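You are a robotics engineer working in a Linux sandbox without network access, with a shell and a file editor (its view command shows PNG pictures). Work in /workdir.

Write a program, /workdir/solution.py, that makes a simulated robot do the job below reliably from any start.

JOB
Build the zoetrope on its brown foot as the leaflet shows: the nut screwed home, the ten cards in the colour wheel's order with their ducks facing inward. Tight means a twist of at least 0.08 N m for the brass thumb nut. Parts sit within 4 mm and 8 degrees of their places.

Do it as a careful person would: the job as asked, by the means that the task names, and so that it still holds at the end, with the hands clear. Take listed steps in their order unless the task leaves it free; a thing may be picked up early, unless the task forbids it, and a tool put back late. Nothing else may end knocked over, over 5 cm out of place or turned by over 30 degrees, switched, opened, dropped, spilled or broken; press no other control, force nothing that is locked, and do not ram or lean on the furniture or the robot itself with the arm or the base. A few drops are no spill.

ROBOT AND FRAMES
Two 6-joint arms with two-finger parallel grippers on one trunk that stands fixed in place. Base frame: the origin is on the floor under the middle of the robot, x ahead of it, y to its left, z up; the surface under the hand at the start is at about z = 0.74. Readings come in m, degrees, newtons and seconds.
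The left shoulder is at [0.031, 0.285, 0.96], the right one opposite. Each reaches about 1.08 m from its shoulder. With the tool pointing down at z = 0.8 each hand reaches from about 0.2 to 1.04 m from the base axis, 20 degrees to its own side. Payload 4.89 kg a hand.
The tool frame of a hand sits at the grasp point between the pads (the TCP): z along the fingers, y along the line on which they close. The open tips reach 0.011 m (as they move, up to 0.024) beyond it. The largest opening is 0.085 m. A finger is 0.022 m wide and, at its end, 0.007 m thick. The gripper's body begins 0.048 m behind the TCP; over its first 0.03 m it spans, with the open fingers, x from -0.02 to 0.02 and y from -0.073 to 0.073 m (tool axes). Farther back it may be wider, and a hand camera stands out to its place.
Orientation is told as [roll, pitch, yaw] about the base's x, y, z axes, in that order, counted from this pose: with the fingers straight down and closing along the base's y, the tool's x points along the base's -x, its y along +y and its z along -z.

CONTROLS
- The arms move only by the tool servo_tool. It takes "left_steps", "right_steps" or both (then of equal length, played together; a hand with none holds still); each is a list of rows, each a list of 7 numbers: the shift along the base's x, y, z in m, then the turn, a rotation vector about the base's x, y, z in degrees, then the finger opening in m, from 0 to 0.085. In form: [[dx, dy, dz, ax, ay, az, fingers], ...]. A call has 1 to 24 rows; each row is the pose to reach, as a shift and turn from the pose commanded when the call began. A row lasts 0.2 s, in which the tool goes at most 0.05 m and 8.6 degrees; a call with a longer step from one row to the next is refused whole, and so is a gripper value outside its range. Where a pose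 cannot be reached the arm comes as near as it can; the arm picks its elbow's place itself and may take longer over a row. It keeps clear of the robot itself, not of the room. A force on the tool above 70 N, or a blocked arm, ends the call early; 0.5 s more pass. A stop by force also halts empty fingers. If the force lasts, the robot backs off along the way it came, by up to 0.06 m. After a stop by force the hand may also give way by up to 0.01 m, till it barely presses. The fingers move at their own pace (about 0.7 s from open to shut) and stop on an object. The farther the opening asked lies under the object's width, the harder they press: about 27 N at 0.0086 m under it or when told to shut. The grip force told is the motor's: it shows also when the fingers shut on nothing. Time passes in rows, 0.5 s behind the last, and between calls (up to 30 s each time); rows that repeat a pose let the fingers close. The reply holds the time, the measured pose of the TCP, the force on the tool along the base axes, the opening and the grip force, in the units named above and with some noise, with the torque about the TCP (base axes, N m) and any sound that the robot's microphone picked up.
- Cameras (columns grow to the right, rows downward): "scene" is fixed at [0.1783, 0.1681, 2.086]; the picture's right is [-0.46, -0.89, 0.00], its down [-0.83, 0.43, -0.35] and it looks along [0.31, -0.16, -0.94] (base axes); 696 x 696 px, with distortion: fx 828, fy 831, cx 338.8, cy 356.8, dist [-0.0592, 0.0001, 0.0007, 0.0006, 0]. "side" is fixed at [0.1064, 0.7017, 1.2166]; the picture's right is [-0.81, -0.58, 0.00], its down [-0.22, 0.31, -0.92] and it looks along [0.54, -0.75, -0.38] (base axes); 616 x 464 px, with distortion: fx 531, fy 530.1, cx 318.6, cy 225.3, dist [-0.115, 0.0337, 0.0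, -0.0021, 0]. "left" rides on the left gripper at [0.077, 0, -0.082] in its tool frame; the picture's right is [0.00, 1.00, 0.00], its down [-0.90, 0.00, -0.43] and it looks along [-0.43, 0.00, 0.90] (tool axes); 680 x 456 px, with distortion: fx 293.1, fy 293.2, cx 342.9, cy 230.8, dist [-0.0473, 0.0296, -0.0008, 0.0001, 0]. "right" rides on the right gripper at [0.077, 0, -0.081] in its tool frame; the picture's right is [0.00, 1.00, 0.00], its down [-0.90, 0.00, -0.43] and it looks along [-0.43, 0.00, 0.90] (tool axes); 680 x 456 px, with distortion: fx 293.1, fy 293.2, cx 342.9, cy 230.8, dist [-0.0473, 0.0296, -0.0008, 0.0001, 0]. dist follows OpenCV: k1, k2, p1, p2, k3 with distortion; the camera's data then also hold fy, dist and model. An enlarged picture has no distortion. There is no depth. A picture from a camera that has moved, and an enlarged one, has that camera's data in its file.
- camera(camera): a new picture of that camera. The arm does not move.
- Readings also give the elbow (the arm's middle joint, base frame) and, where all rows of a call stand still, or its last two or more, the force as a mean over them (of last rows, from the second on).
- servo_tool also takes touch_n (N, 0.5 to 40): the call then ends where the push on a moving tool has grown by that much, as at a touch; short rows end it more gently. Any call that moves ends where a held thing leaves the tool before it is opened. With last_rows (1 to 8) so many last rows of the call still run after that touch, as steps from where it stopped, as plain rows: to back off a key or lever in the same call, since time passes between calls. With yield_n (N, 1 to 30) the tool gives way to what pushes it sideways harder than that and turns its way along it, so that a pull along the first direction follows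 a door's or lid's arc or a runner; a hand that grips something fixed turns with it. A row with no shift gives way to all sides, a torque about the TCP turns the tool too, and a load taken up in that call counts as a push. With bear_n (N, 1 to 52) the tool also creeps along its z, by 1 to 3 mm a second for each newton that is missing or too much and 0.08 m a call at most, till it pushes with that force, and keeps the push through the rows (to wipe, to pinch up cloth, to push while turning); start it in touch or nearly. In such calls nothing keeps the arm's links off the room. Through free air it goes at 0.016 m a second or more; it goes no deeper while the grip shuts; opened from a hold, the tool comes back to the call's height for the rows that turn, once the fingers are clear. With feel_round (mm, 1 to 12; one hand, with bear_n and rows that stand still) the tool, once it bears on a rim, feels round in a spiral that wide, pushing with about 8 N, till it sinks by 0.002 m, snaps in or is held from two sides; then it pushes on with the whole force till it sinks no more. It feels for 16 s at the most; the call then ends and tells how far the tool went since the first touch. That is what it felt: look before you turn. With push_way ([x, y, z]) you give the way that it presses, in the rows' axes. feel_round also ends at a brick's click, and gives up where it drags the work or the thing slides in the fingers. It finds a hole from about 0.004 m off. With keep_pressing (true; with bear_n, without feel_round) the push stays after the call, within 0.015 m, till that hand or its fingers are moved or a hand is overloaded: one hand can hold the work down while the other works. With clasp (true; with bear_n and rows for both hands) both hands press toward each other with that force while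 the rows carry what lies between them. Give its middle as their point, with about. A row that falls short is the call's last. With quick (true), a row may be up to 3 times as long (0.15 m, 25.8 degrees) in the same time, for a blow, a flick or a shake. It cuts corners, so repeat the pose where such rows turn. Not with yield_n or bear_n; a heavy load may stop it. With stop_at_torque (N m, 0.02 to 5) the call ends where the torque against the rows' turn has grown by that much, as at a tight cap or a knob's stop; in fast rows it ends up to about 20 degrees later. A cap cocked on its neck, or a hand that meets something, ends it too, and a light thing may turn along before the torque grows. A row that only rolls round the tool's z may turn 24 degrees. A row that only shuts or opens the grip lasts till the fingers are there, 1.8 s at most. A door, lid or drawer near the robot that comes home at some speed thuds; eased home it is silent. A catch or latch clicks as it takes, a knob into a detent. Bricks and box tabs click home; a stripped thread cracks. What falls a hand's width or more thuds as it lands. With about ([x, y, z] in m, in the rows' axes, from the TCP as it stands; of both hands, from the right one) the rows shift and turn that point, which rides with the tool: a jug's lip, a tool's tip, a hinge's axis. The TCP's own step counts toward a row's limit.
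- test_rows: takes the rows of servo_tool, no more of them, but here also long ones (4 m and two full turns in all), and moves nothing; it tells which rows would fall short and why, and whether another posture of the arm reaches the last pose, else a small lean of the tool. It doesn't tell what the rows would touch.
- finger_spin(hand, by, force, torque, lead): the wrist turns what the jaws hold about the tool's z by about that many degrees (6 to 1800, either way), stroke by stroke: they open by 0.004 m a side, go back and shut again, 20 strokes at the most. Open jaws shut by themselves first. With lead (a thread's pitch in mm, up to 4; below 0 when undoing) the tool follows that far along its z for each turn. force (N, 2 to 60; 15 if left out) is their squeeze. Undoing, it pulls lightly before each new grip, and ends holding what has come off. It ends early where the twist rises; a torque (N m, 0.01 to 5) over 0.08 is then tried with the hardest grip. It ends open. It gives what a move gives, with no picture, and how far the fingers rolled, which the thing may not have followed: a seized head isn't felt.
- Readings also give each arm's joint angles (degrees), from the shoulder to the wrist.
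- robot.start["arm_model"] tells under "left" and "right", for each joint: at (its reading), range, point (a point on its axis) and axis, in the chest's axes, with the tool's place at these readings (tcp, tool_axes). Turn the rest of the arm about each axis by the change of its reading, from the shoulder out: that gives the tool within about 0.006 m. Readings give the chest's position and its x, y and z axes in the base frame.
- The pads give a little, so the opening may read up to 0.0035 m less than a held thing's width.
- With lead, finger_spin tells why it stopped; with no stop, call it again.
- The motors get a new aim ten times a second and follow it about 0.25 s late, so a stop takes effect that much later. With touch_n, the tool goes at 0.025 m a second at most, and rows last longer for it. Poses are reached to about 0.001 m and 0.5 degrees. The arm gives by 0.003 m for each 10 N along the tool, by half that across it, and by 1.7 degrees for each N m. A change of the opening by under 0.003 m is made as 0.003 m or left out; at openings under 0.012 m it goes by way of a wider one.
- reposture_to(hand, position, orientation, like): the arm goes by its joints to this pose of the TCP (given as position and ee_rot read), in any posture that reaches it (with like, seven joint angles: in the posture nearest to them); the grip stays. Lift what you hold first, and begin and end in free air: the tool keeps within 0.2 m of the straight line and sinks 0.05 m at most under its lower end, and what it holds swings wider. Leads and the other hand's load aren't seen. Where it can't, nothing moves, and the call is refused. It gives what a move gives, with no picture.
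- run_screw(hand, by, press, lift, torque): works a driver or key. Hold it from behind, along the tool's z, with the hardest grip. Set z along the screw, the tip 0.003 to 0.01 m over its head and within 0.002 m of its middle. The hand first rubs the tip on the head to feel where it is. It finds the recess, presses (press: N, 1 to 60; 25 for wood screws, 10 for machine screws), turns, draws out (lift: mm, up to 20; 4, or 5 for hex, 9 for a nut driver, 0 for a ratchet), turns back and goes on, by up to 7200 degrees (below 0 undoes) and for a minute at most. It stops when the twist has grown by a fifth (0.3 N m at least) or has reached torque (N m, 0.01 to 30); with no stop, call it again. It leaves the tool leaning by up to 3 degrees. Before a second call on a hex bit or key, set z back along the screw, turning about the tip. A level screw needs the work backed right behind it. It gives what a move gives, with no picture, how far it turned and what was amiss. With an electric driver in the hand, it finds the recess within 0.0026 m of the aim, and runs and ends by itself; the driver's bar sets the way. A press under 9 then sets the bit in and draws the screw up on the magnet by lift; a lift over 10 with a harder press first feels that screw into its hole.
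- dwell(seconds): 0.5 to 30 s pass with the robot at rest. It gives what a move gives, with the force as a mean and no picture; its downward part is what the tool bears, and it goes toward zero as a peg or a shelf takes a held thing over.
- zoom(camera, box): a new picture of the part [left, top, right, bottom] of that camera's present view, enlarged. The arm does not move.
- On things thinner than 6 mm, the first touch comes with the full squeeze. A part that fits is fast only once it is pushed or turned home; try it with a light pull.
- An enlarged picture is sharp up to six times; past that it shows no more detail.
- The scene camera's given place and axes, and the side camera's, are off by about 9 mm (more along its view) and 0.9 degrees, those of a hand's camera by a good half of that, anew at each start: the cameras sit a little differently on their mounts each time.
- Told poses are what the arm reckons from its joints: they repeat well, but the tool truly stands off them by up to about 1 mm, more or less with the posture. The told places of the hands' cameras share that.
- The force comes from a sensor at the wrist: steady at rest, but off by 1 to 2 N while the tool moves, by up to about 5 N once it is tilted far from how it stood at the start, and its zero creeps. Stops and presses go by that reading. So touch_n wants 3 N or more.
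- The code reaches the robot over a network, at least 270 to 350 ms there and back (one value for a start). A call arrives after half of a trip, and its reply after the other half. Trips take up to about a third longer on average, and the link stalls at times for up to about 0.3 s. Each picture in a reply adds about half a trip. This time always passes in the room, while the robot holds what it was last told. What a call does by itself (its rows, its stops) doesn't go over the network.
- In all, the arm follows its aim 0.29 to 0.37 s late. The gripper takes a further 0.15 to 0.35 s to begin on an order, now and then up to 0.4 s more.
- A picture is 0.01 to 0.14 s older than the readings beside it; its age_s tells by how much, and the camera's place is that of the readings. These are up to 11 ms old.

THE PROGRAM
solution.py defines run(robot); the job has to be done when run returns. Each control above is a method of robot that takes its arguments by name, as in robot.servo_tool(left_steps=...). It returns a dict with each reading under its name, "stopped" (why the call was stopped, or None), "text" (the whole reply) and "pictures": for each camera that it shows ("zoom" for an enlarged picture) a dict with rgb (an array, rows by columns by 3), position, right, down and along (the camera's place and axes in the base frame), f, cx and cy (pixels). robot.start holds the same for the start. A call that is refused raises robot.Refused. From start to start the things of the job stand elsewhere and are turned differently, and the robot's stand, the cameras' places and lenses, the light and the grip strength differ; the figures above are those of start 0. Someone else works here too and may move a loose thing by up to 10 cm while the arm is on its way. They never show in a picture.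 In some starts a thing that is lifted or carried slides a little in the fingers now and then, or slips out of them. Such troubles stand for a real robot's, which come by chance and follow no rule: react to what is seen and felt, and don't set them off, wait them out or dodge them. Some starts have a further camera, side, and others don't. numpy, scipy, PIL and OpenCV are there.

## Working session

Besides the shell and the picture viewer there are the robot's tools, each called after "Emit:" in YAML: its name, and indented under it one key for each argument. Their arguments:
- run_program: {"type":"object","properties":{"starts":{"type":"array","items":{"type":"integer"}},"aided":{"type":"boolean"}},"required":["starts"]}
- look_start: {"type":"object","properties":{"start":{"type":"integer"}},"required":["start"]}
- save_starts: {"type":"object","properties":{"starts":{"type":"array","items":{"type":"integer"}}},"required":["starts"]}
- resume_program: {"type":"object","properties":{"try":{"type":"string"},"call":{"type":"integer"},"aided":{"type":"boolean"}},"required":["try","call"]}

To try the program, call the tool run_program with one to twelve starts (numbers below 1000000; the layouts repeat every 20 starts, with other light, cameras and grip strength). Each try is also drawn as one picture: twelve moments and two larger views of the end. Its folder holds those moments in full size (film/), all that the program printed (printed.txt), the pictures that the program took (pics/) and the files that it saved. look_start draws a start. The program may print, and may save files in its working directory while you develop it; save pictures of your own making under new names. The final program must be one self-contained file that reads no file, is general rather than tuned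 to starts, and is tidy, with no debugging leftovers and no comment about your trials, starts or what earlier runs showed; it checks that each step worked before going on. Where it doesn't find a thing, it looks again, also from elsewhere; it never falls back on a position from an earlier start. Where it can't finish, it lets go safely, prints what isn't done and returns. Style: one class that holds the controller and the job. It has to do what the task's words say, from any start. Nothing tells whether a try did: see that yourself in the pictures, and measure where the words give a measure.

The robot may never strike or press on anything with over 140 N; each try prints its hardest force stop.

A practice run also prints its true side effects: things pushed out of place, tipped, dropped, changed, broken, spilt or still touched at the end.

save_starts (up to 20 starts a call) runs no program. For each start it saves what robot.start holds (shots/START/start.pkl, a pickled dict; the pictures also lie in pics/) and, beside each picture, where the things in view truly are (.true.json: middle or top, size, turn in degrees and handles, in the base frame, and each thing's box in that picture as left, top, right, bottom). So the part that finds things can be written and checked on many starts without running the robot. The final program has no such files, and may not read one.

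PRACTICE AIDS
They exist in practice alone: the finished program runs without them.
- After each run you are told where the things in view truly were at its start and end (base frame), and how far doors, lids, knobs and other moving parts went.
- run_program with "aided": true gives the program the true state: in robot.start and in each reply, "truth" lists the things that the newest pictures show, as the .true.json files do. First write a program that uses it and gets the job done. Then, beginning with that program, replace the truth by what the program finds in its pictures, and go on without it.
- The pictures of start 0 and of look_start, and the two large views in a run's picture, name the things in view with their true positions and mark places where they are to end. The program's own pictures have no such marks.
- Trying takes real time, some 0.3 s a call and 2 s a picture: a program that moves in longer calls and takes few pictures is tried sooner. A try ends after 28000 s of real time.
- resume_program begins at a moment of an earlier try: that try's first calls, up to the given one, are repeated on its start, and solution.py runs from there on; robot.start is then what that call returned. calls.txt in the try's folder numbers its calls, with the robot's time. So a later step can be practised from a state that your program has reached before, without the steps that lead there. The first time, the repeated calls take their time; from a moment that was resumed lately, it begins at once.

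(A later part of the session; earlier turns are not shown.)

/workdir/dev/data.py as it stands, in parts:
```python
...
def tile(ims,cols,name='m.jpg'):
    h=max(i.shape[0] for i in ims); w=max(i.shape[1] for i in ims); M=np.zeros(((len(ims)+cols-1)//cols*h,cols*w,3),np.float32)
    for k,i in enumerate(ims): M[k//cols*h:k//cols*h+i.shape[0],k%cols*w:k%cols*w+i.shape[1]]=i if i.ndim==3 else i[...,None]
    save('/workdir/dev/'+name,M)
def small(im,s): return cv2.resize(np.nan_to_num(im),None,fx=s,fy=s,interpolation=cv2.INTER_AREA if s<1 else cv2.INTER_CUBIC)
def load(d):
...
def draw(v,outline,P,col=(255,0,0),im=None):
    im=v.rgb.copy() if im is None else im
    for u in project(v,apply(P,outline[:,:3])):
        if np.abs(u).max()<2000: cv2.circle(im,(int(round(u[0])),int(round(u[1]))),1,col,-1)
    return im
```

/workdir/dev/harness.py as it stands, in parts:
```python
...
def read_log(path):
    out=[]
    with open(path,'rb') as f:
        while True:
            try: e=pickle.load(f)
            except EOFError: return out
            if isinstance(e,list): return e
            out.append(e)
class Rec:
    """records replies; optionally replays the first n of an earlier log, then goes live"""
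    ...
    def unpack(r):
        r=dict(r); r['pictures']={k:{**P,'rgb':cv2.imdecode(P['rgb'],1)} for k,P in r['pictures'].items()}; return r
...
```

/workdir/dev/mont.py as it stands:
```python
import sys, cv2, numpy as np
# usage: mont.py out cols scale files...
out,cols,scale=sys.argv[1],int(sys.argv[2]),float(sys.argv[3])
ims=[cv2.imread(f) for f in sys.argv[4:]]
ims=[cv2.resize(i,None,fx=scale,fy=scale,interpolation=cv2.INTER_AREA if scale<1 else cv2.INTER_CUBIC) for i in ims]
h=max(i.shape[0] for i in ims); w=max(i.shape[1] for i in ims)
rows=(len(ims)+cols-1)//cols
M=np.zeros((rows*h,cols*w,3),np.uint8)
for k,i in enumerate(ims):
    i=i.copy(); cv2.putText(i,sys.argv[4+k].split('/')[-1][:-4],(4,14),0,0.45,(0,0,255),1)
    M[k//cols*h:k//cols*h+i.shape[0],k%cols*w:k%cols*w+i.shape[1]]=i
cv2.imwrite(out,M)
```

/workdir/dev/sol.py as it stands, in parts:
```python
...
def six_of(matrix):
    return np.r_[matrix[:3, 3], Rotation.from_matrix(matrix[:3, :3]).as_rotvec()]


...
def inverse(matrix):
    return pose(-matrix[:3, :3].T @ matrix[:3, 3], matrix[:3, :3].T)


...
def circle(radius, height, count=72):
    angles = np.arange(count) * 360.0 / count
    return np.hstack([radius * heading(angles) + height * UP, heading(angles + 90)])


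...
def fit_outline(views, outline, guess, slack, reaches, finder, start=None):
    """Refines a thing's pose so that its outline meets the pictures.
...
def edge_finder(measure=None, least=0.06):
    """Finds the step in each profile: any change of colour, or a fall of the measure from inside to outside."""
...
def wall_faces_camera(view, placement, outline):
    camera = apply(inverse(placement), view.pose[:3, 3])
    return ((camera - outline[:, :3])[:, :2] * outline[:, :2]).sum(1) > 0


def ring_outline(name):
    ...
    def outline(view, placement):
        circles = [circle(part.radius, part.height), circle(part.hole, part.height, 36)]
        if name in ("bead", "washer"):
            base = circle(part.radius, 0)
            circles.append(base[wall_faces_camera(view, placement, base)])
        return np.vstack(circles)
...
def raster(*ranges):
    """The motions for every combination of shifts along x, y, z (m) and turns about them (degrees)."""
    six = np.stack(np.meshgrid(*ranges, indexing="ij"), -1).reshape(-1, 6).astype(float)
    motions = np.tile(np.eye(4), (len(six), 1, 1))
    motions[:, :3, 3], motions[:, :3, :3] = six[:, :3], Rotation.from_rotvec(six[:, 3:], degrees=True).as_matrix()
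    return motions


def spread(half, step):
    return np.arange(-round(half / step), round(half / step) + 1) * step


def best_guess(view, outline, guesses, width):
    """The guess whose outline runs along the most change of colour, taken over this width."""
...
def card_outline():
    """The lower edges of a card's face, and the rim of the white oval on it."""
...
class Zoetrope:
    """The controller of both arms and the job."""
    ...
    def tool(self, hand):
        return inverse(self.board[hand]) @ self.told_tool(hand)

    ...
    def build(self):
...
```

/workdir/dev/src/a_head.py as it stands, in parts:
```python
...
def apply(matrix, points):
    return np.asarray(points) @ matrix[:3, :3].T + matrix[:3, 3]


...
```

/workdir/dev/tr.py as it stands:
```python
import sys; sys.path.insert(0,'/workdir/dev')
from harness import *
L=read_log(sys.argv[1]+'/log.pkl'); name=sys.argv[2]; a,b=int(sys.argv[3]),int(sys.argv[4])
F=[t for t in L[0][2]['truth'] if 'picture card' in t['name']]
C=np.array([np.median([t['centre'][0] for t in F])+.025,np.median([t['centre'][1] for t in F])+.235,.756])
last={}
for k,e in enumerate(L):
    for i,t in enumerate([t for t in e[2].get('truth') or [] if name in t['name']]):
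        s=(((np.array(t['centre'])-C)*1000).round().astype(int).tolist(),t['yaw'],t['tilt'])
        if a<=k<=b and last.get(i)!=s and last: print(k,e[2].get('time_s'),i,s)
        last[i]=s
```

```bash
cd /workdir/runs; cat > ../dev/calls.py <<'E'
import sys; sys.path.insert(0,'/workdir/dev')
from harness import *
L=read_log(sys.argv[1]+'/log.pkl'); h=sys.argv[2]; a,b=int(sys.argv[3]),int(sys.argv[4]); name=sys.argv[5] if len(sys.argv)>5 else 'xx'; idx=int(sys.argv[6]) if len(sys.argv)>6 else 0
F=[t for t in L[0][2]['truth'] if 'picture card' in t['name']]
C=np.array([np.median([t['centre'][0] for t in F])+.025,np.median([t['centre'][1] for t in F])+.235,.756])
for k in range(a,b+1):
    n,kw,r=L[k]
    if n=='zoom': continue
    st=kw.get(h+'_steps'); T=[t for t in r.get('truth') or [] if name in t['name']]
    print(k,'n%d'%len(st) if st else '-',(np.array(st[-1][:3])*1000).round(1) if st else '',{a:b for a,b in kw.items() if 'steps' not in a},'->',((np.array(r[h+'_position'])-C)*1000).round(1),r[h+'_ee_rot'][2],'F',r[h+'_wrist_force'],'Tz',r[h+'_ft_torque'][2],r[h+'_grip_width'],(r['stopped'] or '')[:17],(((np.array(T[idx]['centre'])-C)*1000).round(),T[idx]['yaw'],T[idx]['tilt']) if len(T)>idx else '')
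E
python3 ../dev/calls.py 012_start231 right 392 405 card 7; echo;  python3 ../dev/calls.py 012_start233 right 181 194 nut; ls 012_start231/pics | sed -n 200,206p
```

```text
392 n4 [-0.  0. 16.] {} -> [-100.1 -234.    96.5] 90.1 F [-0.1, 0.2, -0.9] Tz -0.01 0.0025  (array([-100., -235.,   41.]), -90.0, 0)
393 n18 [ 41.3 153.   46.7] {} -> [-58.7 -80.4 143.1] 0.0 F [0.5, 0.7, 0.3] Tz 0.0 0.0025  (array([-58., -83.,  87.]), 180.0, 2)
397 n3 [-0.9 19.8  5.2] {} -> [-59.5 -61.  147.6] 0.0 F [0.5, 0.1, -0.3] Tz -0.01 0.0025  (array([-59., -66.,  92.]), 180.0, 6)
398 n3 [-0.1  0.4 -3.3] {} -> [-59.4 -61.  145.4] 0.0 F [-0.4, 0.0, 1.1] Tz 0.02 0.0025  (array([-59., -66.,  90.]), -180.0, 6)
399 n3 [-0.1  0.5 -5.1] {} -> [-59.2 -59.7 144.8] 0.0 F [-0.9, 0.2, 8.2] Tz 0.02 0.0025  (array([-59., -65.,  89.]), -180.0, 7)
400 n3 [-0.4 -0.8 -4.5] {} -> [-59.3 -60.  144.4] 0.0 F [-0.8, 1.2, 16.7] Tz 0.01 0.0025  (array([-59., -65.,  89.]), -180.0, 7)
401 n3 [-0.5 -0.6 -4.1] {} -> [-60.4 -60.4 137.7] 0.0 F [-0.1, 1.7, 12.4] Tz 0.0 0.0029  (array([-60., -71.,  83.]), -180.0, 16)
402 n10 [  0.2  -0.5 -13.5] {'touch_n': 3} -> [-60.2 -62.5 117.6] 0.0 F [-0.3, -0.4, 0.8] Tz 0.01 0.0029  (array([-60., -73.,  63.]), -180.0, 16)
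403 n11 [38.2 11.6  0. ] {} -> [-21.8 -50.3 117.9] 35.8 F [-0.5, 0.0, -0.1] Tz -0.02 0.0029  (array([-16., -59.,  63.]), -144.0, 15)
404 n2 [0 0 0] {} -> [-21.8 -50.4 117.2] 35.8 F [-0.3, 0.1, 0.4] Tz 0.01 0.0127  (array([-10., -65.,  34.]), -144.0, 20)
405 n3 [-0.9  1.1 32. ] {} -> [-23.4 -49.7 149.9] 35.8 F [0.1, 0.4, -1.0] Tz -0.02 0.0127  (array([-10., -65.,  34.]), -144.0, 20)

181 n2 [0 0 0] {} -> [-60.3  -0.2 120.8] -56.8 F [0.0, 0.4, -0.1] Tz 0.0 0.0363  (array([-60.,  -1.,  96.]), 50.0, 0)
182 n10 [ 0.  0. -0.] {} -> [-60.2  -0.3 120.7] 163.2 F [-0.5, 0.3, 0.2] Tz 0.02 0.0363  (array([-60.,  -1.,  96.]), 50.0, 0)
183 n2 [0 0 0] {} -> [-6.000e+01 -1.000e-01  1.208e+02] 163.1 F [0.4, 1.8, 0.3] Tz 0.01 0.0256  (array([-60.,  -1.,  96.]), 50.0, 0)
184 n3 [ 0.  0. -0.] {'bear_n': 8} -> [-5.990e+01 -1.000e-01  1.207e+02] 161.1 F [-1.2, -0.4, 7.8] Tz 0.07 0.0256  (array([-60.,  -1.,  96.]), 50.0, 0)
185 n3 [ 0. -0. -0.] {'bear_n': 8} -> [-59.8  -0.2 120.5] 158.9 F [-1.9, -0.3, 8.7] Tz 0.03 0.0256  (array([-60.,  -1.,  96.]), 50.0, 0)
186 n3 [ 0. -0. -0.] {'bear_n': 8} -> [-59.8  -0.2 120.4] 157.0 F [-1.8, -0.2, 8.5] Tz 0.08 0.0252  (array([-60.,  -1.,  96.]), 50.0, 0)
187 n3 [ 0. -0. -0.] {'bear_n': 8} -> [-59.6  -0.3 120.2] 155.1 F [-1.6, -0.3, 8.1] Tz 0.11 0.0252  (array([-60.,  -1.,  96.]), 49.0, 0)
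188 n3 [ 0. -0. -0.] {'bear_n': 8} -> [-59.6  -0.4 120. ] 153.1 F [-1.8, -0.2, 8.5] Tz 0.12 0.0252  (array([-60.,  -1.,  96.]), 47.0, 0)
189 n3 [ 0.  0. -0.] {'bear_n': 8} -> [-59.6  -0.4 120. ] 151.3 F [-1.2, 0.3, 6.6] Tz 0.15 0.0252  (array([-60.,  -1.,  96.]), 46.0, 0)
190 n3 [ 0.  0. -0.] {'bear_n': 8} -> [-59.6  -0.5 120. ] 149.2 F [-0.6, -0.2, 6.4] Tz 0.14 0.0252  (array([-60.,  -1.,  96.]), 44.0, 0)
191 n3 [ 0.  0. -0.] {'bear_n': 8} -> [-59.7  -0.5 120. ] 147.4 F [-1.6, -0.4, 8.7] Tz 0.13 0.0252  (array([-60.,  -1.,  96.]), 42.0, 0)
192 n3 [ 0.  0. -0.] {'bear_n': 8} -> [-59.7  -0.5 120. ] 145.3 F [1.4, 0.6, 7.8] Tz 0.14 0.0252  (array([-60.,  -1.,  96.]), 40.0, 0)
193 n3 [ 0.  0. -0.] {'bear_n': 8} -> [-59.6  -0.6 119.8] 143.5 F [-0.9, 0.4, 6.4] Tz 0.31 0.0252  (array([-60.,  -1.,  96.]), 40.0, 0)
194 n3 [ 0.  0. -0.] {'bear_n': 8} -> [-59.5  -0.6 119.7] 141.6 F [-1.5, -0.7, 8.0] Tz 0.35 0.0252  (array([-60.,  -1.,  96.]), 40.0, 0)
391_zoom.png
392_zoom.json
392_zoom.png
393_zoom.json
393_zoom.png
405_zoom.json
405_zoom.png
```

```bash
cd /workdir/runs; cat > ../dev/nut.py <<'E'
import sys; sys.path.insert(0,'/workdir/dev')
from harness import *
for d in sys.argv[1:]:
    L=read_log(d+'/log.pkl'); tot=0; last=None; out=[]; foot=[]
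    for k,(n,kw,r) in enumerate(L):
        T={t['name']:t for t in r.get('truth') or []}; t=T.get('brass thumb nut')
        if not t or n!='servo_tool': continue
        h='left' if 'left_steps' in kw else 'right'
        if last is None and 'stop_at_torque' not in kw: prev=t['yaw']; continue
        if last is None: last=prev
        dd=(last-t['yaw'])%360
        if dd>330: dd-=360
        tot+=dd; last=t['yaw']
        if 'zoetrope foot' in T: foot.append(T['zoetrope foot']['yaw'])
        if 'stop_at_torque' in kw and r['stopped']: out.append('STOP@%d'%tot)
        if kw.get('bear_n')==8 and tot>2100: out.append('%d:%.2f'%(tot-2100,r[h+'_ft_torque'][2]))
    print(d[-3:],' '.join(out),'foot',set(foot))
E
python3 ../dev/nut.py 011_start20* 012_*
```

```text
200 STOP@2160 62:0.14 63:0.13 66:0.13 67:0.16 69:0.18 foot {-91.0, -90.0}
205 STOP@2157 58:0.02 60:0.08 62:0.11 63:0.10 65:0.12 67:0.13 68:0.14 70:0.14 72:0.17 74:0.15 75:0.17 76:0.24 foot {-90.0}
221 STOP@2157 59:0.08 61:0.09 63:0.11 64:0.12 66:0.14 69:0.12 70:0.15 73:0.15 foot {-90.0}
222 STOP@2145 45:0.04 45:0.00 45:0.09 46:0.12 48:0.09 49:0.10 51:0.13 53:0.13 55:0.12 56:0.10 58:0.15 60:0.15 61:0.25 61:0.29 foot {-90.0, -89.0}
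223 STOP@1287 STOP@2160 62:0.06 63:0.07 65:0.07 66:-0.02 67:0.08 68:0.10 70:0.10 72:0.11 73:0.12 75:0.13 77:0.13 78:0.21 78:0.34 foot {-93.0, -92.0, -91.0}
224 STOP@2160 61:0.10 63:0.10 65:0.11 67:0.12 69:0.16 71:0.15 foot {-89.0}
226 STOP@1170 STOP@2134 36:0.03 38:0.00 39:0.02 41:0.04 42:0.07 44:0.08 44:0.05 44:0.04 43:-0.01 44:-0.01 44:0.03 45:0.05 46:0.07 48:0.06 50:0.09 51:0.09 53:0.11 55:0.13 57:0.15 foot {-87.0}
227  foot set()
228 STOP@2145 47:0.08 49:0.10 51:0.13 53:0.12 55:0.13 57:0.13 foot {-90.0}
229 STOP@2155 56:0.09 58:0.11 58:0.08 58:0.05 58:0.01 58:0.05 60:0.11 61:0.13 63:0.12 64:0.14 66:0.16 68:0.16 foot {-90.0}
230 STOP@2152 53:0.00 55:0.02 57:0.04 58:0.06 60:0.08 62:0.07 63:0.08 65:0.12 67:0.11 69:0.10 70:0.14 72:0.09 74:0.14 75:0.22 foot {-90.0}
231 STOP@2153 55:0.05 57:0.08 59:0.09 61:0.09 62:0.10 65:0.13 66:0.12 69:0.13 71:0.15 72:0.16 foot {-91.0, -90.0}
233 STOP@2149 50:0.07 50:0.03 50:0.08 51:0.11 53:0.12 54:0.15 56:0.14 58:0.13 60:0.14 60:0.31 60:0.35 foot {-90.0}
238 STOP@334 STOP@2138 39:0.01 39:-0.01 39:0.04 41:0.05 42:0.06 44:0.08 46:0.04 47:0.07 49:0.11 51:0.12 52:0.13 54:0.13 56:0.14 57:0.11 59:0.14 61:0.13 61:0.25 61:0.12 61:0.23 61:0.14 foot {-90.0, -89.0}
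```

```bash
cd /workdir/runs; for s in 224 230 238 233; do grep "band" 012_start$s/dbg.txt | tail -5 | sed 's/ F \[.*//' | cut -c1-140;  grep -A1 -B1 "band down" 012_start$s/dbg.txt | head -1 | sed 's/the commanded pose.*| tcp/| tcp/' | cut -c1-150; done; python3 ../dev/mont.py ../dev/m.jpg 4 0.6 $(for s in 224 230 238 233; do ls 012_start$s/pics/*zoom.png | tail -2; done); for s in 224 230 238; do python3 ../dev/tr.py 012_start$s band 380 500 | tail -7; done
```

```text
[391 784s] l measure band [111.1 332.3   0.1] tilt 0.3 share 0.83 | tcp [110.5 259.   99.6] [ 0.2  0.3 -0.6]
[394 790s] l gripped band | tcp [110.9 258.3  39.8] [-0.3  0.3 -0.5]
[400 800s] l band held [ 0.4 -0.3 -0.1  0.3  0.1 -0. ] share 0.50 | tcp [-84.3 -69.7 171.9] [-20.2   0.4  -0.4]
[403 802s] l band held [-0.  -0.   0.  -0.1 -0.  -0. ] share 0.49 | tcp [-84.5 -69.6 173.2] [-20.2   0.4  -0.5]
[410 815s] l band down [-0.06  -0.001  0.104] | tcp [-85.5 -70.2 143.6] [-20.2   0.4  -0.4]
[409 812s] l brought [-0.46 -0.55  0.12] | tcp [-85.1 -70.1 159.7] [-20.2   0.4  -0.4] F [0.3, -0.3, 1.6] w 0.0032
[401 807s] l measure band [120.  321.2   0.1] tilt 0.3 share 0.86 | tcp [107.3 248.2  99.6] [-9.5  0.2 -0.1]
[404 814s] l gripped band | tcp [106.9 248.   38.4] [-10.    0.2  -0.1]
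[410 823s] l band held [-0.5 -0.4 -0.1  0.7 -0.4 -0. ] share 0.50 | tcp [-96.7 -63.6 171.3] [-29.9   0.6  -0.5]
[413 826s] l band held [-0.   0.  -0.1  0.  -0.  -0. ] share 0.49 | tcp [-95.9 -64.  171.8] [-30.1  -0.4   0. ]
[420 839s] l band down [-0.0597  0.0008  0.1124] | tcp [-96.3 -63.  151.5] [-30.1  -0.3   0.1]
[420 839s] l STOP stopped in row 7 (left hand): the force on the tool changed by as much as was asked; | tcp [-96.3 -63.  151.5] [-30.1  -0.3   0.1] F
[435 860s] l measure band [149.9 326.3  -0.1] tilt 1.3 share 0.65 | tcp [ 82.3 349.7 103.1] [70.1  2.4 -0.9]
[438 867s] l gripped band | tcp [ 81.9 350.7  42.7] [69.7  2.2 -0.3]
[444 877s] l band held [-0.6  0.4 -0.6  1.5  0.7  0. ] share 0.79 | tcp [-36.6  68.  176.1] [-20.1   2.6  -1.5]
[447 879s] l band held [ 0.  -0.1 -0.2  0.2  0.2  0. ] share 0.75 | tcp [-36.4  68.2 175.3] [-20.4   1.2  -0.5]
[454 892s] l band down [-0.0602 -0.0003  0.1148] | tcp [-35.8  67.8 157.3] [-20.4   1.2  -0.5]
[454 892s] l STOP stopped in row 5 (left hand): the force on the tool changed by as much as was asked; | tcp [-35.8  67.8 157.3] [-20.4   1.2  -0.5] F
[387 736s] l measure band [151.  307.3   0.4] tilt 0.7 share 0.72 | tcp [150.8 233.1  98.9] [ 0.   0.2 -0.5]
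[390 743s] l gripped band | tcp [150.6 233.4  38.9] [ 0.   0.3 -0.8]
[396 752s] l band held [-0.5 -0.1 -0.5  0.9  0.1  0. ] share 0.48 | tcp [-102.9  -61.7  170.6] [-34.9   1.   -0.7]
[399 754s] l band held [ 0.  -0.   0.1 -0.   0.  -0. ] share 0.51 | tcp [-102.3  -60.4  172.7] [-35.4   0.3  -0.7]
[404 764s] l band down [-0.0602 -0.0012  0.1038] | tcp [-102.2  -61.8  142.8] [-34.9   0.2  -0.7]
[403 761s] l brought [ 0.02 -0.34  0.39] | tcp [-102.2  -61.5  159.4] [-34.9   0.2  -0.7] F [0.1, -0.2, -0.7] w 0.0032
405 806.1 0 ([-59, 0, 138], 83.0, 0)
406 807.7 0 ([-60, 0, 135], 83.0, 0)
407 809.2 0 ([-59, 0, 131], 83.0, 0)
408 810.8 0 ([-59, 0, 132], 83.0, 0)
409 812.4 0 ([-59, -1, 132], 83.0, 0)
410 815.3 0 ([-60, -1, 123], 83.0, 5)
412 817.5 0 ([-67, -3, 98], 85.0, 25)
415 830.1 0 ([-60, 1, 139], -33.0, 0)
416 831.7 0 ([-59, 1, 135], -33.0, 0)
417 833.3 0 ([-59, 0, 132], -33.0, 0)
418 834.9 0 ([-60, 1, 132], -33.0, 0)
419 836.4 0 ([-59, 1, 132], -33.0, 0)
420 838.8 0 ([-59, 1, 126], -33.0, 1)
422 841.1 0 ([-53, -9, 101], -32.0, 29)
449 883.5 0 ([-60, 1, 138], -25.0, 0)
450 885.1 0 ([-60, 1, 134], -25.0, 1)
451 886.8 0 ([-60, 2, 131], -25.0, 1)
452 888.3 0 ([-60, 1, 131], -25.0, 1)
454 891.8 0 ([-60, 1, 127], -25.0, 0)
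456 894.1 0 ([-57, -1, 109], -20.0, 18)
457 895.7 0 ([-57, -6, 98], -19.0, 23)
```

View /workdir/dev/m.jpg

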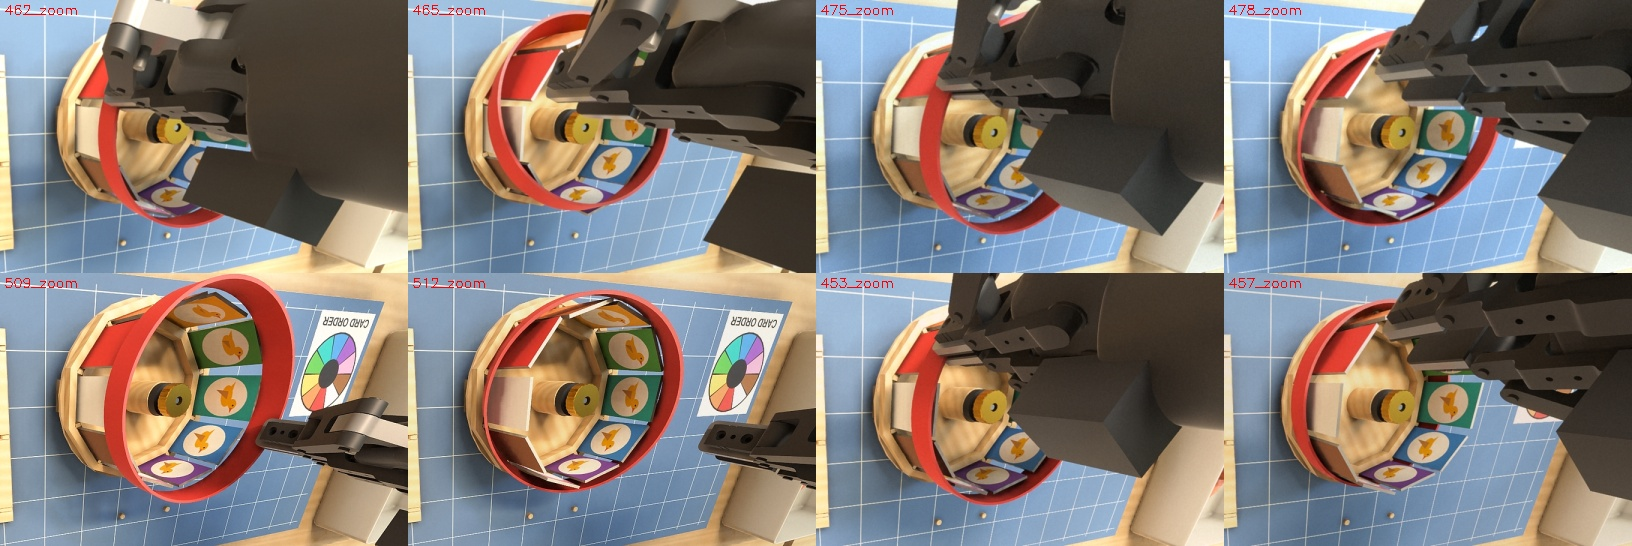

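```bash
cd /workdir/runs; cat > ../dev/lean.py <<'E'
import sys; sys.path.insert(0,'/workdir/dev')
from harness import *
for d in sys.argv[1:]:
    L=read_log(d+'/log.pkl'); hist={}
    for k,(n,kw,r) in enumerate(L):
        T=r.get('truth') or []; C=[t for t in T if 'picture card' in t['name']]; D=[t for t in T if t['name']=='brass thumb nut']; B=[t for t in T if t['name']=='drum band']
        if len(C)!=10 or not D or n!='servo_tool' or (B and B[0]['centre'][2]>.8): continue
        for i,t in enumerate(C):
            rad=np.linalg.norm(np.array(t['centre'][:2])-D[0]['centre'][:2])*1000
            if rad<75 and abs(t['centre'][2]-.836)<.003:
                s=t['tilt']*(1 if rad>66 else -1); w=r['right_grip_width']
                h=hist.setdefault(i,[])
                if (h or w>.005) and (not h or h[-1][1]!=s): h.append((k,s))
    print(d[-3:],' | '.join(','.join(str(s) for k,s in h) for i,h in sorted(hist.items())))
E
python3 ../dev/lean.py 011_start20* 012_*
```

```text
200 -3,1,0,1,0,-1,0,1,-1,0,1,0,1,0,1,0 | -3,-4,0,-4,-5,0,1,0,1,0 | -3,0,-1,0,-1,0,-1,0,-1,1,0,1,0 | -3,-4,-3,-4,-5,0,-1,0,1,0 | -4,-3,-4,-5,0,1,0 | -4,-3,-4,0,-1,0 | -3,-4,-3,-4 | -3 | -3,-4 | -3
205 -2,1,-1,0,1,-1,0,-1,1,0,1,-1,0,-4,-5,1,0,1,0,-1,0 | -4,-3,-4,-3,-4,-5,0,-5,0,-1,1,0,1,0 | -4,-3,-4,-3,-4,0,1,0,-1,0,1,0 | -3,-4,-3,-4,-5,0,1,0 | -3,-1,1,0,1,-1,0,1,0,-1,0 | -4,-3,-4,0 | -3,3,-2,0,1,0 | -3,-4 | -4,-3,-4 | 0
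221 -3,3,4,-2,-1,0,-1,1,0,1,0 | -2,3,2,4,3,4,3,4,3,4,0 | -3,0,1,-1,0,-1,0,1,0 | -3,0,1,0,-1,0,-4,-5,0 | -2,5,4,-1,0,1,2 | -3,1,0,1,0 | -2,0,-1,0 | -2,0,1,0 | -3,3,-2 | 0
222 0,1,0,1,0,1,-1,0,-1,1,0,-1,0,-1,0,1,0,1,0,1,-1,0 | 1,0,1,0,1,0,1,-1,0,1,-1,0,-1,0,-1,1,0,1,0,1,0 | 0,1,0,1,0,1,0,1,0,-1,0,-1,1,0,1,0 | -4,-3,-4,-3,-4,-5,-4,0,-4,0,-1,0 | -4,-3,-4,-3,-4,-5,-1,1,-5,0 | -3,-4,-5,-1,0 | -4,1,0,1,0,1,0 | -3,-2,2,-4 | 0,1,0 | 0
223 0,4,0,1,0,-1,0,-1,0,-1,1,-1,0,1,0 | -4,-3,-4,-3,-4,0,1,0,1,0 | -4,-3,-4,-5,-4,0 | -3,-4,-5,0 | -2,1,0,1,0,-1,0 | -4,-3,-4,-5,0 | -3,-2,-3,-4 | 0,1,0 | -2,1,0 | 0
224 -3,-4,-5,0,-5,-4,0,1,0,1,0 | -4,-3,-4,-3,-4,1,0,-5,-4,0,-3,-4 | -4,-3,-4,-3,-4,1,0,-3,-4,0,-1,0 | -4,-3,-4,-3,-4,-1,0,-1,0,-1,0 | -4,-2,0,-1,0,-3,0 | -3,-4,0 | -3,4 | -3,-4 | -4,-3,-4 | 0
226 -3,-4,-3,-4,-1,0,1,0,1,0 | -3,-4,0,1,0,1,0 | -3,0,4,1,0,-3,0,1,0 | -3,0,-3,0,-5,0 | -3,0,-3,0,-1,0 | -3,0,1,-1,0,-4 | -3,0,1,0,1,0 | -3,1,0,1,0 | -1,0,-1,0 | -3
227 
228 -3,4,3,4,0,4,3,4,3,4,0 | -3,3,-1,0,2,0,1,0,1,0,-4,-1,0 | -3,3,4,5,4,3,4,0,-4 | -3,0,5,4,1,0,-1,0,3,4,0,1,0 | -4,1,0,-4,0,3 | -3,-4,0,-3 | -3,-1,0 | -3,-1,3,0 | -3,0 | -3
229 
230 -3,2,1,0,-3,0,1,0,-4,0,1,0,1,0 | -4,0,1,0,-4,-1,0,-1,0,-1,0 | -4,-2,3,4,3,4,3,4 | -3,3,4,3,4,3,4 | -3,4,1,0,-1,0,-1,3 | -3,-4,-3,-4,-5,1,0 | -3,-4,0 | -2,3,1,0 | -3,-4 | -3
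231 -3,3,-2,4,2,3,4,0,-1,0,-2,0,-3,-4,0,1,2,5,6,7,6 | -3,0,-4,0,-2,-4,1,-4,-5,-4,0,1,0 | -3,-4,0,-4,-5,-4,1,0,-1,0 | -3,-1,1,0,-5,-4,1,0,-1,0 | -2,0,1,2,3,4,3,4,3,4 | -4,-3,-4,6,7,6 | -4,-3,1,0,-1,0 | -3,-2,-4 | -6
233 -3,-4,-3,-4,-5,0,-4,-5,1,0,1,0,1,0,1,0 | -4,-3,-4,-3,-4,-5,0,1,0,-5,0,1,0,1,0 | -4,-3,-4,-3,-4,-5,1,0,1,-1,0,1,0,1,0 | 0,1,0,1,0,-1,1,0,1,-1,0,1,0,1,0 | -3,-4,-3,-4,1 | 0,-1,1,0,1,0,1,0,1,0 | -3,-4,0 | 0,1,0,1,0 | -3,-4 | -3
238 -3,0,1,0,1,0,-1,0,1,0 | 0,2,1,0,1,0,1,0,-1,0,1,-3,-2,0,1,0 | 0,2,0,1,0,1,0,-3,-4,-1,0,1,0 | -3,3,4,3,4,3,4 | -3,4,0,3,4,3,4 | -3,0,-1,0 | -3,1,0,-1,0 | -3,0,-1,0 | -3,-2 | -3
```

```bash
cd /workdir/runs; cat > ../dev/slides.py <<'E'
import sys; sys.path.insert(0,'/workdir/dev')
from harness import *
from scipy.spatial.transform import Rotation as R
for d in sys.argv[1:]:
    L=read_log(d+'/log.pkl'); ref={}; out=[]
    for k,(n,kw,r) in enumerate(L):
        if n!='servo_tool': continue
        h='left' if 'left_steps' in kw else 'right'; T=[t for t in r.get('truth') or [] if 'foot' not in t['name'] and 'board' not in t['name'] and 'centre' in t]
        if kw[h+'_steps'][-1][6]>0 or 'bear_n' in kw: ref.pop(h,None); continue
        p=np.array(r[h+'_position']); M=R.from_euler('xyz',r[h+'_ee_rot'],degrees=True).as_matrix()
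        if h not in ref:
            c=[t for t in T if 'band' in t['name'] and r[h+'_grip_width']<.005 and abs(np.linalg.norm((t['centre']-p)[:2])-.073)<.008 and abs(t['centre'][2]-p[2])<.035] or [min(T,key=lambda t:np.linalg.norm(t['centre']-p+[0,0,.025]))]
            ref[h]=(c[0]['name'],M.T@(c[0]['centre']-p),k,r['time_s'],p); continue
        name,o,k0,t0,p0=ref[h]; c=[M.T@(t['centre']-p) for t in T if t['name']==name]
        if not c: continue
        c=min(c,key=lambda x:np.linalg.norm(x-o))
        if np.linalg.norm(c-o)>.0028:
            out.append('%s call %d(+%d,%.0fs) %s%s'%(name.split()[-1],k,k-k0,r['time_s']-t0,((c-o)*1000).round().astype(int).tolist(),' LOST' if r[h+'_grip_width']<.001 else '')); ref[h]=(name,c,k0,t0,p0)
            if r[h+'_grip_width']<.001: ref[h]=('none',c,k0,t0,p0)
    print(d[-3:],'; '.join(out))
E
python3 ../dev/slides.py 011_start20* 012_*
cd ../dev; python3 - <<'E'
from data import *
from harness import read_log
ims=[]
for d,ks in (('012_start227',(95,)),('012_start230',(139,)),('012_start224',(140,)),('012_start233',(127,128,129,130,131))):
    L=read_log('/workdir/runs/'+d+'/log.pkl')
    ims+= [Rec.unpack(L[k][2])['pictures']['zoom']['rgb'] for k in ks if L[k][0]=='zoom'][-1:]
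tile([small(i,.75) for i in ims],2)
E
grep "held nut" ../runs/012_start233/dbg.txt | cut -c1-100
```

```text
200 
205 disc call 74(+1,2s) [0, 0, -25] LOST; disc call 86(+2,5s) [0, 0, -4]; washer call 118(+1,1s) [2, 8, -16] LOST
221 band call 392(+16,27s) [1, 1, 7]
222 disc call 80(+4,7s) [0, 0, -3]; card call 225(+1,2s) [0, 0, -9]; card call 349(+2,6s) [0, 0, -4]
223 
224 band call 410(+16,25s) [0, 0, 7]
226 
227 
228 card call 258(+1,2s) [0, 0, -8]
229 washer call 98(+2,4s) [43, -52, -115] LOST; card call 225(+2,3s) [-8, -11, -80] LOST
230 
231 card call 392(+1,2s) [1, 0, -15]; card call 397(+6,10s) [1, -3, 0]; card call 401(+10,16s) [0, -6, 1]
233 
238 
[124 218s] r held nut [ 0.4 -0.6 -0.9  0.2  0.1 -0. ] share 0.43 | tcp [-60.8  -0.9 141. ] [24.6 -0.
```

View /workdir/dev/m.jpg

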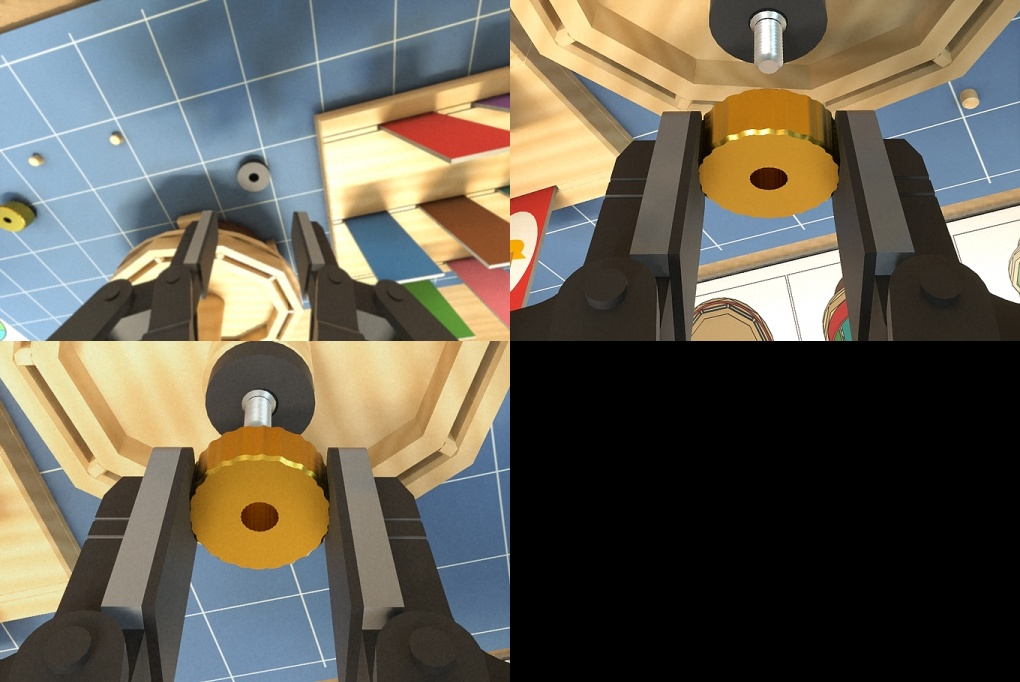

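```bash
cd /workdir/dev; cp sol.py sol012.py; cat > dump.py <<'E'
import sys,io,contextlib,copy,glob,pickle,numpy as np
import sol012 as sol
from harness import *
def pk(v):
    v=copy.copy(v); v.rgb=v.rgb.astype(np.uint8); v.hidden=v.hidden.astype(np.uint8); return v
for d in sys.argv[1:]:
    r=Rec(None,replay=d+'/log.pkl',n=9999); z=sol.Zoetrope(r); out=[]; tag=['']
    F=[t for t in r.start['truth'] if 'picture card' in t['name']]
    C=np.array([np.median([t['centre'][0] for t in F])+.025,np.median([t['centre'][1] for t in F])+.235,.756])
    tr=lambda:[{**t,'p':np.array(t['centre'])-C} for t in r.now if 'centre' in t]
    cu=z.close_up; st={}
    def close_up(hand,view,point,half):
        n=cu(hand,view,point,half); st['near']=n; return n
    z.close_up=close_up
    mh=z.measure_held
    def measure_held(hand,name,held):
        o=mh(hand,name,held)
        if name!='disc' and o is not None: out.append(('held',name,r.k,pk(st['near']),held,tr()))
        return o
    z.measure_held=measure_held
    mc=z.measure_card
    def measure_card(watch,held):
        o=mc(watch,held); out.append(('card',z.tool('right'),r.k,pk(st['near']),held,tr())); return o
    z.measure_card=measure_card
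    me=z.measure
    def measure(hand,name,near):
        o=me(hand,name,near)
        if name=='nut': out.append(('loose',name,r.k,pk(st['near']),o,tr()))
        return o
    z.measure=measure
    with contextlib.redirect_stdout(io.StringIO()):
        try: z.build()
        except Exception as e: err=e
        else: err=None
    print(d,r.k,err,len(out)); pickle.dump(out,open('set_%s.pkl'%d[-3:],'wb'))
E
(python3 dump.py ../runs/012_start22[1-6] > d1.txt &  python3 dump.py ../runs/012_start22[89] ../runs/012_start23* > d2.txt; wait); cat d1.txt d2.txt
```

```text
../runs/012_start221 398 None 15
../runs/012_start222 422 None 15
../runs/012_start223 437 None 15
../runs/012_start224 416 None 15
../runs/012_start226 451 None 15
../runs/012_start228 412 None 16
../runs/012_start229 229 card lost red 5
../runs/012_start230 426 None 15
../runs/012_start231 473 None 18
../runs/012_start233 410 None 15
../runs/012_start238 460 None 15
```

```bash
cd /workdir/dev; cat > t23.py <<'E'
from data import *
import sol
S=[e for f in sorted(glob.glob('set_*.pkl')) for e in pickle.load(open(f,'rb'))]
for e in S: e[3].rgb=e[3].rgb.astype(np.float32); e[3].hidden=e[3].hidden.astype(np.float32)
def run(name,outline,slack,kind='held'):
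    E=[]
    for e in S:
        if e[0]!=kind or e[1]!=name or e[4] is None: continue
        v=e[3]; g=v.tool@e[4] if kind=='held' else e[4]; sh=spread(.008,.001)
        start=best_guess(v,outline(v,g)[::2],g@raster(sh,0,sh,0,spread(20,5),0),.0007) if kind=='held' else None
        P,_,s=fit_outline([v],outline,g,slack,(.002,.001,.0005),edge_finder(),start)
        E.append(np.r_[six_of(inverse(g)@P)*[1e3,1e3,1e3,57,57,57],s])
    E=np.array(E); return 'mean %s std %s minshare %.2f'%(E.mean(0).round(2),E.std(0).round(2),E[:,6].min())
if __name__=='__main__':
  sl=[0.005,0.0004,0.005,0.5,10,1e-3]
  for n in('bead','washer','nut'): print(n,run(n,ring_outline(n),sl))
  for r in (.0118,.0122,.0125,.0128):
    for low in (None,.005,.006):
        def o(v,P):
            c=[circle(r,.014),circle(.0033,.014,36)]
            if low: b=circle(r+.0003,low); c.append(b[wall_faces_camera(v,P,b)])
            return np.vstack(c)
        print(r,low,run('nut',o,sl))
E
python3 t23.py
```

```text
bead mean [-0.09  0.08  0.36  0.07  0.12 -0.    0.86] std [0.5  0.46 0.3  0.38 0.11 0.   0.03] minshare 0.83
washer mean [ 0.38  0.1   0.38 -0.17 -0.18  0.    0.91] std [0.49 0.38 0.48 0.42 0.21 0.   0.13] minshare 0.53
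nut mean [ 1.19 -0.1  -1.54  0.03  1.45 -0.    0.74] std [0.97 0.41 0.73 0.19 0.69 0.   0.14] minshare 0.43
0.0118 None mean [-2.16 -0.1   2.95  0.01 -0.67 -0.    0.63] std [0.46 0.31 0.51 0.14 1.09 0.   0.1 ] minshare 0.40
0.0118 0.005 mean [-3.5  -0.12  4.23  0.02  0.1  -0.    0.63] std [0.72 0.36 0.58 0.17 1.83 0.   0.09] minshare 0.48
0.0118 0.006 mean [-4.74 -0.12  5.46  0.02  0.06 -0.    0.55] std [0.65 0.37 0.54 0.11 1.75 0.   0.04] minshare 0.47
0.0122 None mean [-0.19 -0.11  0.43  0.04  0.19 -0.    0.84] std [0.51 0.39 0.43 0.22 0.5  0.   0.05] minshare 0.77
0.0122 0.005 mean [-1.84 -0.11  2.02  0.03  1.16 -0.    0.74] std [0.41 0.4  0.3  0.2  1.08 0.   0.09] minshare 0.46
0.0122 0.006 mean [-2.77 -0.12  3.05 -0.01  0.01 -0.    0.53] std [0.48 0.38 0.42 0.14 1.65 0.   0.06] minshare 0.46
0.0125 None mean [ 0.28 -0.1  -0.29 -0.    0.5   0.    0.75] std [0.4  0.4  0.34 0.21 0.81 0.   0.17] minshare 0.40
0.0125 0.005 mean [-0.17 -0.11  0.11 -0.    0.54 -0.    0.65] std [0.62 0.42 0.53 0.18 1.64 0.   0.13] minshare 0.43
0.0125 0.006 mean [-1.4  -0.1   1.31  0.    0.17 -0.    0.52] std [0.53 0.39 0.47 0.16 1.06 0.   0.08] minshare 0.43
0.0128 None mean [ 1.19 -0.1  -1.54  0.03  1.45 -0.    0.74] std [0.97 0.41 0.73 0.19 0.69 0.   0.14] minshare 0.43
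0.0128 0.005 mean [ 1.07 -0.1  -1.47  0.03  0.94 -0.    0.63] std [0.83 0.43 0.67 0.15 1.7  0.   0.12] minshare 0.42
0.0128 0.006 mean [-0.32 -0.1  -0.12  0.01  0.72 -0.    0.51] std [0.49 0.38 0.47 0.14 1.14 0.   0.07] minshare 0.42
```

```bash
cd /workdir/dev; cat > t24.py <<'E'
from t23 import *
def outl(v2):
    x, y, angles = CARD_WIDTH / 2, CARD_THICKNESS / 2, np.radians(np.arange(150, 390, 8))
    return card_outline()
ims=[]
for e in S:
    if e[0]!='card': continue
    v=e[3]; g=e[1]@e[4]; o=card_outline()
    start=best_guess(v,o,g@raster(spread(.01,.001),0,np.arange(-.026,.012,.001),0,spread(16,2),0),.0008)
    P,_,s=fit_outline([v],o,g,[.005,.0002,.01,.2,8,.2],(.002,.001,.0006),edge_finder(least=.03),start)
    c=apply(P,[0,0,.036]); t=min([t for t in e[5] if 'card' in t['name']],key=lambda t:np.linalg.norm(t['p']-c)); err=(c-t['p'])*1000
    ch=six_of(inverse(g)@P)*[1e3,1e3,1e3,57,57,57]
    if np.abs(err).max()>1.5 or np.abs(ch[:3]).max()>2.5: print(e[2],ch.round(1),err.round(1),round(s,2)); ims.append(small(draw(v,o,P),.6))
tile(ims[-8:],4)
E
python3 t24.py
```

```text
229 [ 4.  -0.  -9.1 -0.  -2.7 -0. ] [-0.1  1.   1. ] 0.64
352 [ 0.5 -0.  -2.6  0.1  0.1 -0. ] [-0.4  1.   0.7] 0.66
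262 [-1.8  0.  -8.5  0.  -0.1  0. ] [-0.3 -1.1 -0.8] 0.82
396 [  0.4  -0.  -15.5   0.1  -0.3  -0. ] [-0.5 -0.8  0.1] 0.84
438 [  0.1   0.  -11.2   0.    0.4   0.1] [  0.3  -0.9 -11.9] 0.6
375 [ 0.6 -0.1  1.3  0.1  0.1 -0. ] [0.2 0.3 1.5] 0.8
```

View /workdir/dev/m.jpg

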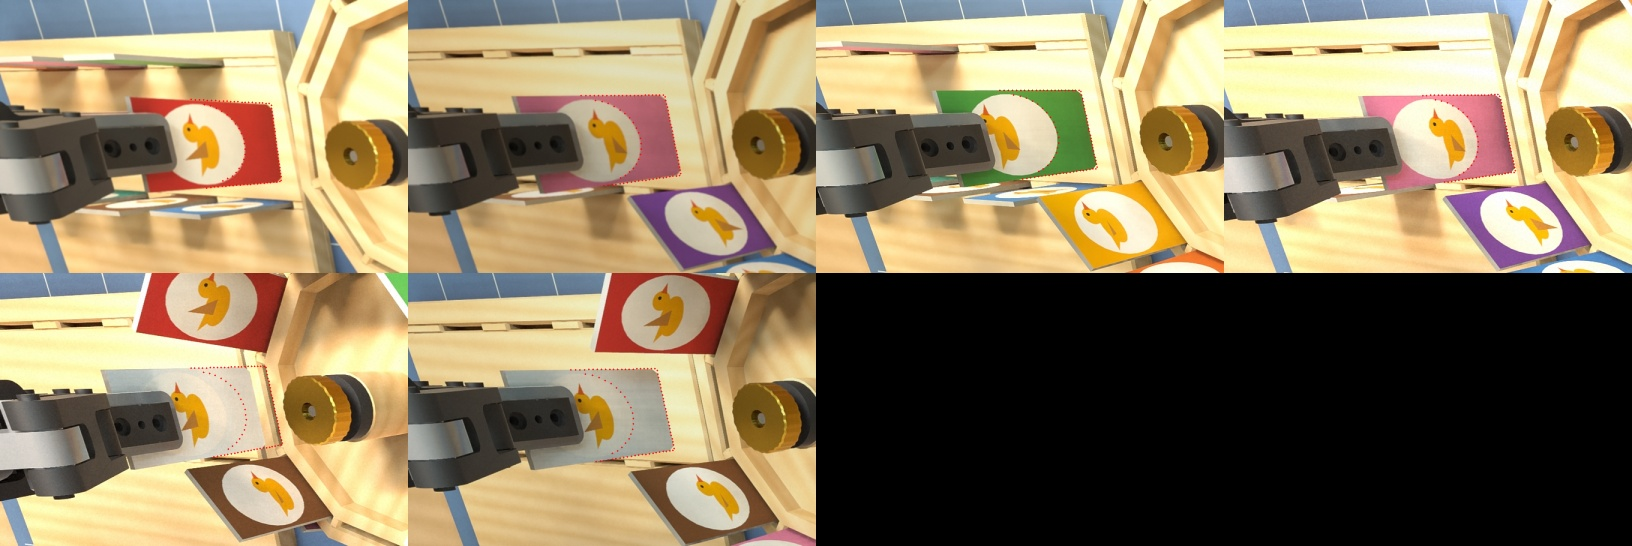

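```bash
cd /workdir; ls runs/00[2-5]*/pics/*zoom.png | head -20; cd runs; python3 - <<'E'
import sys,glob; sys.path.insert(0,'/workdir/dev')
from harness import *
for d in sorted(glob.glob('01[012]_*')):
    L=read_log(d+'/log.pkl'); last={}; out=[]
    for k,(n,kw,r) in enumerate(L):
        if 'left_position' not in r: continue
        for t in r.get('truth') or []:
            if 'centre' not in t or 'card' in t['name']: continue
            c=np.array(t['centre']); o=last.get(t['name']); last[t['name']]=c
            if o is not None and np.linalg.norm(c-o)>.012 and abs(c[2]-o[2])<.004 and c[2]<.785 and min(np.linalg.norm(np.array(r[h+'_position'])-c) for h in('left','right'))>.04: out.append((k,t['name'],((c-o)*1000).round().tolist()))
    if out: print(d,out)
E
```

```text
runs/002_start0/pics/001_zoom.png
runs/002_start0/pics/002_zoom.png
runs/002_start0/pics/003_zoom.png
runs/002_start0/pics/004_zoom.png
runs/002_start0/pics/005_zoom.png
runs/002_start0/pics/006_zoom.png
runs/002_start0/pics/007_zoom.png
runs/002_start0/pics/008_zoom.png
runs/002_start0/pics/009_zoom.png
runs/003_start0/pics/022_zoom.png
runs/003_start0/pics/023_zoom.png
runs/003_start0/pics/024_zoom.png
runs/003_start0/pics/025_zoom.png
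runs/003_start0/pics/029_zoom.png
runs/003_start0/pics/030_zoom.png
runs/003_start0/pics/035_zoom.png
runs/003_start0/pics/036_zoom.png
runs/003_start0/pics/040_zoom.png
runs/003_start0/pics/046_zoom.png
runs/003_start0/pics/047_zoom.png
012_start224 [(48, 'bearing bead', [23.0, 22.0, 1.0]), (49, 'bearing bead', [17.0, 17.0, -1.0])]
012_start230 [(73, 'drum disc', [15.0, 1.0, 0.0]), (74, 'drum disc', [46.0, 4.0, 0.0])]
```

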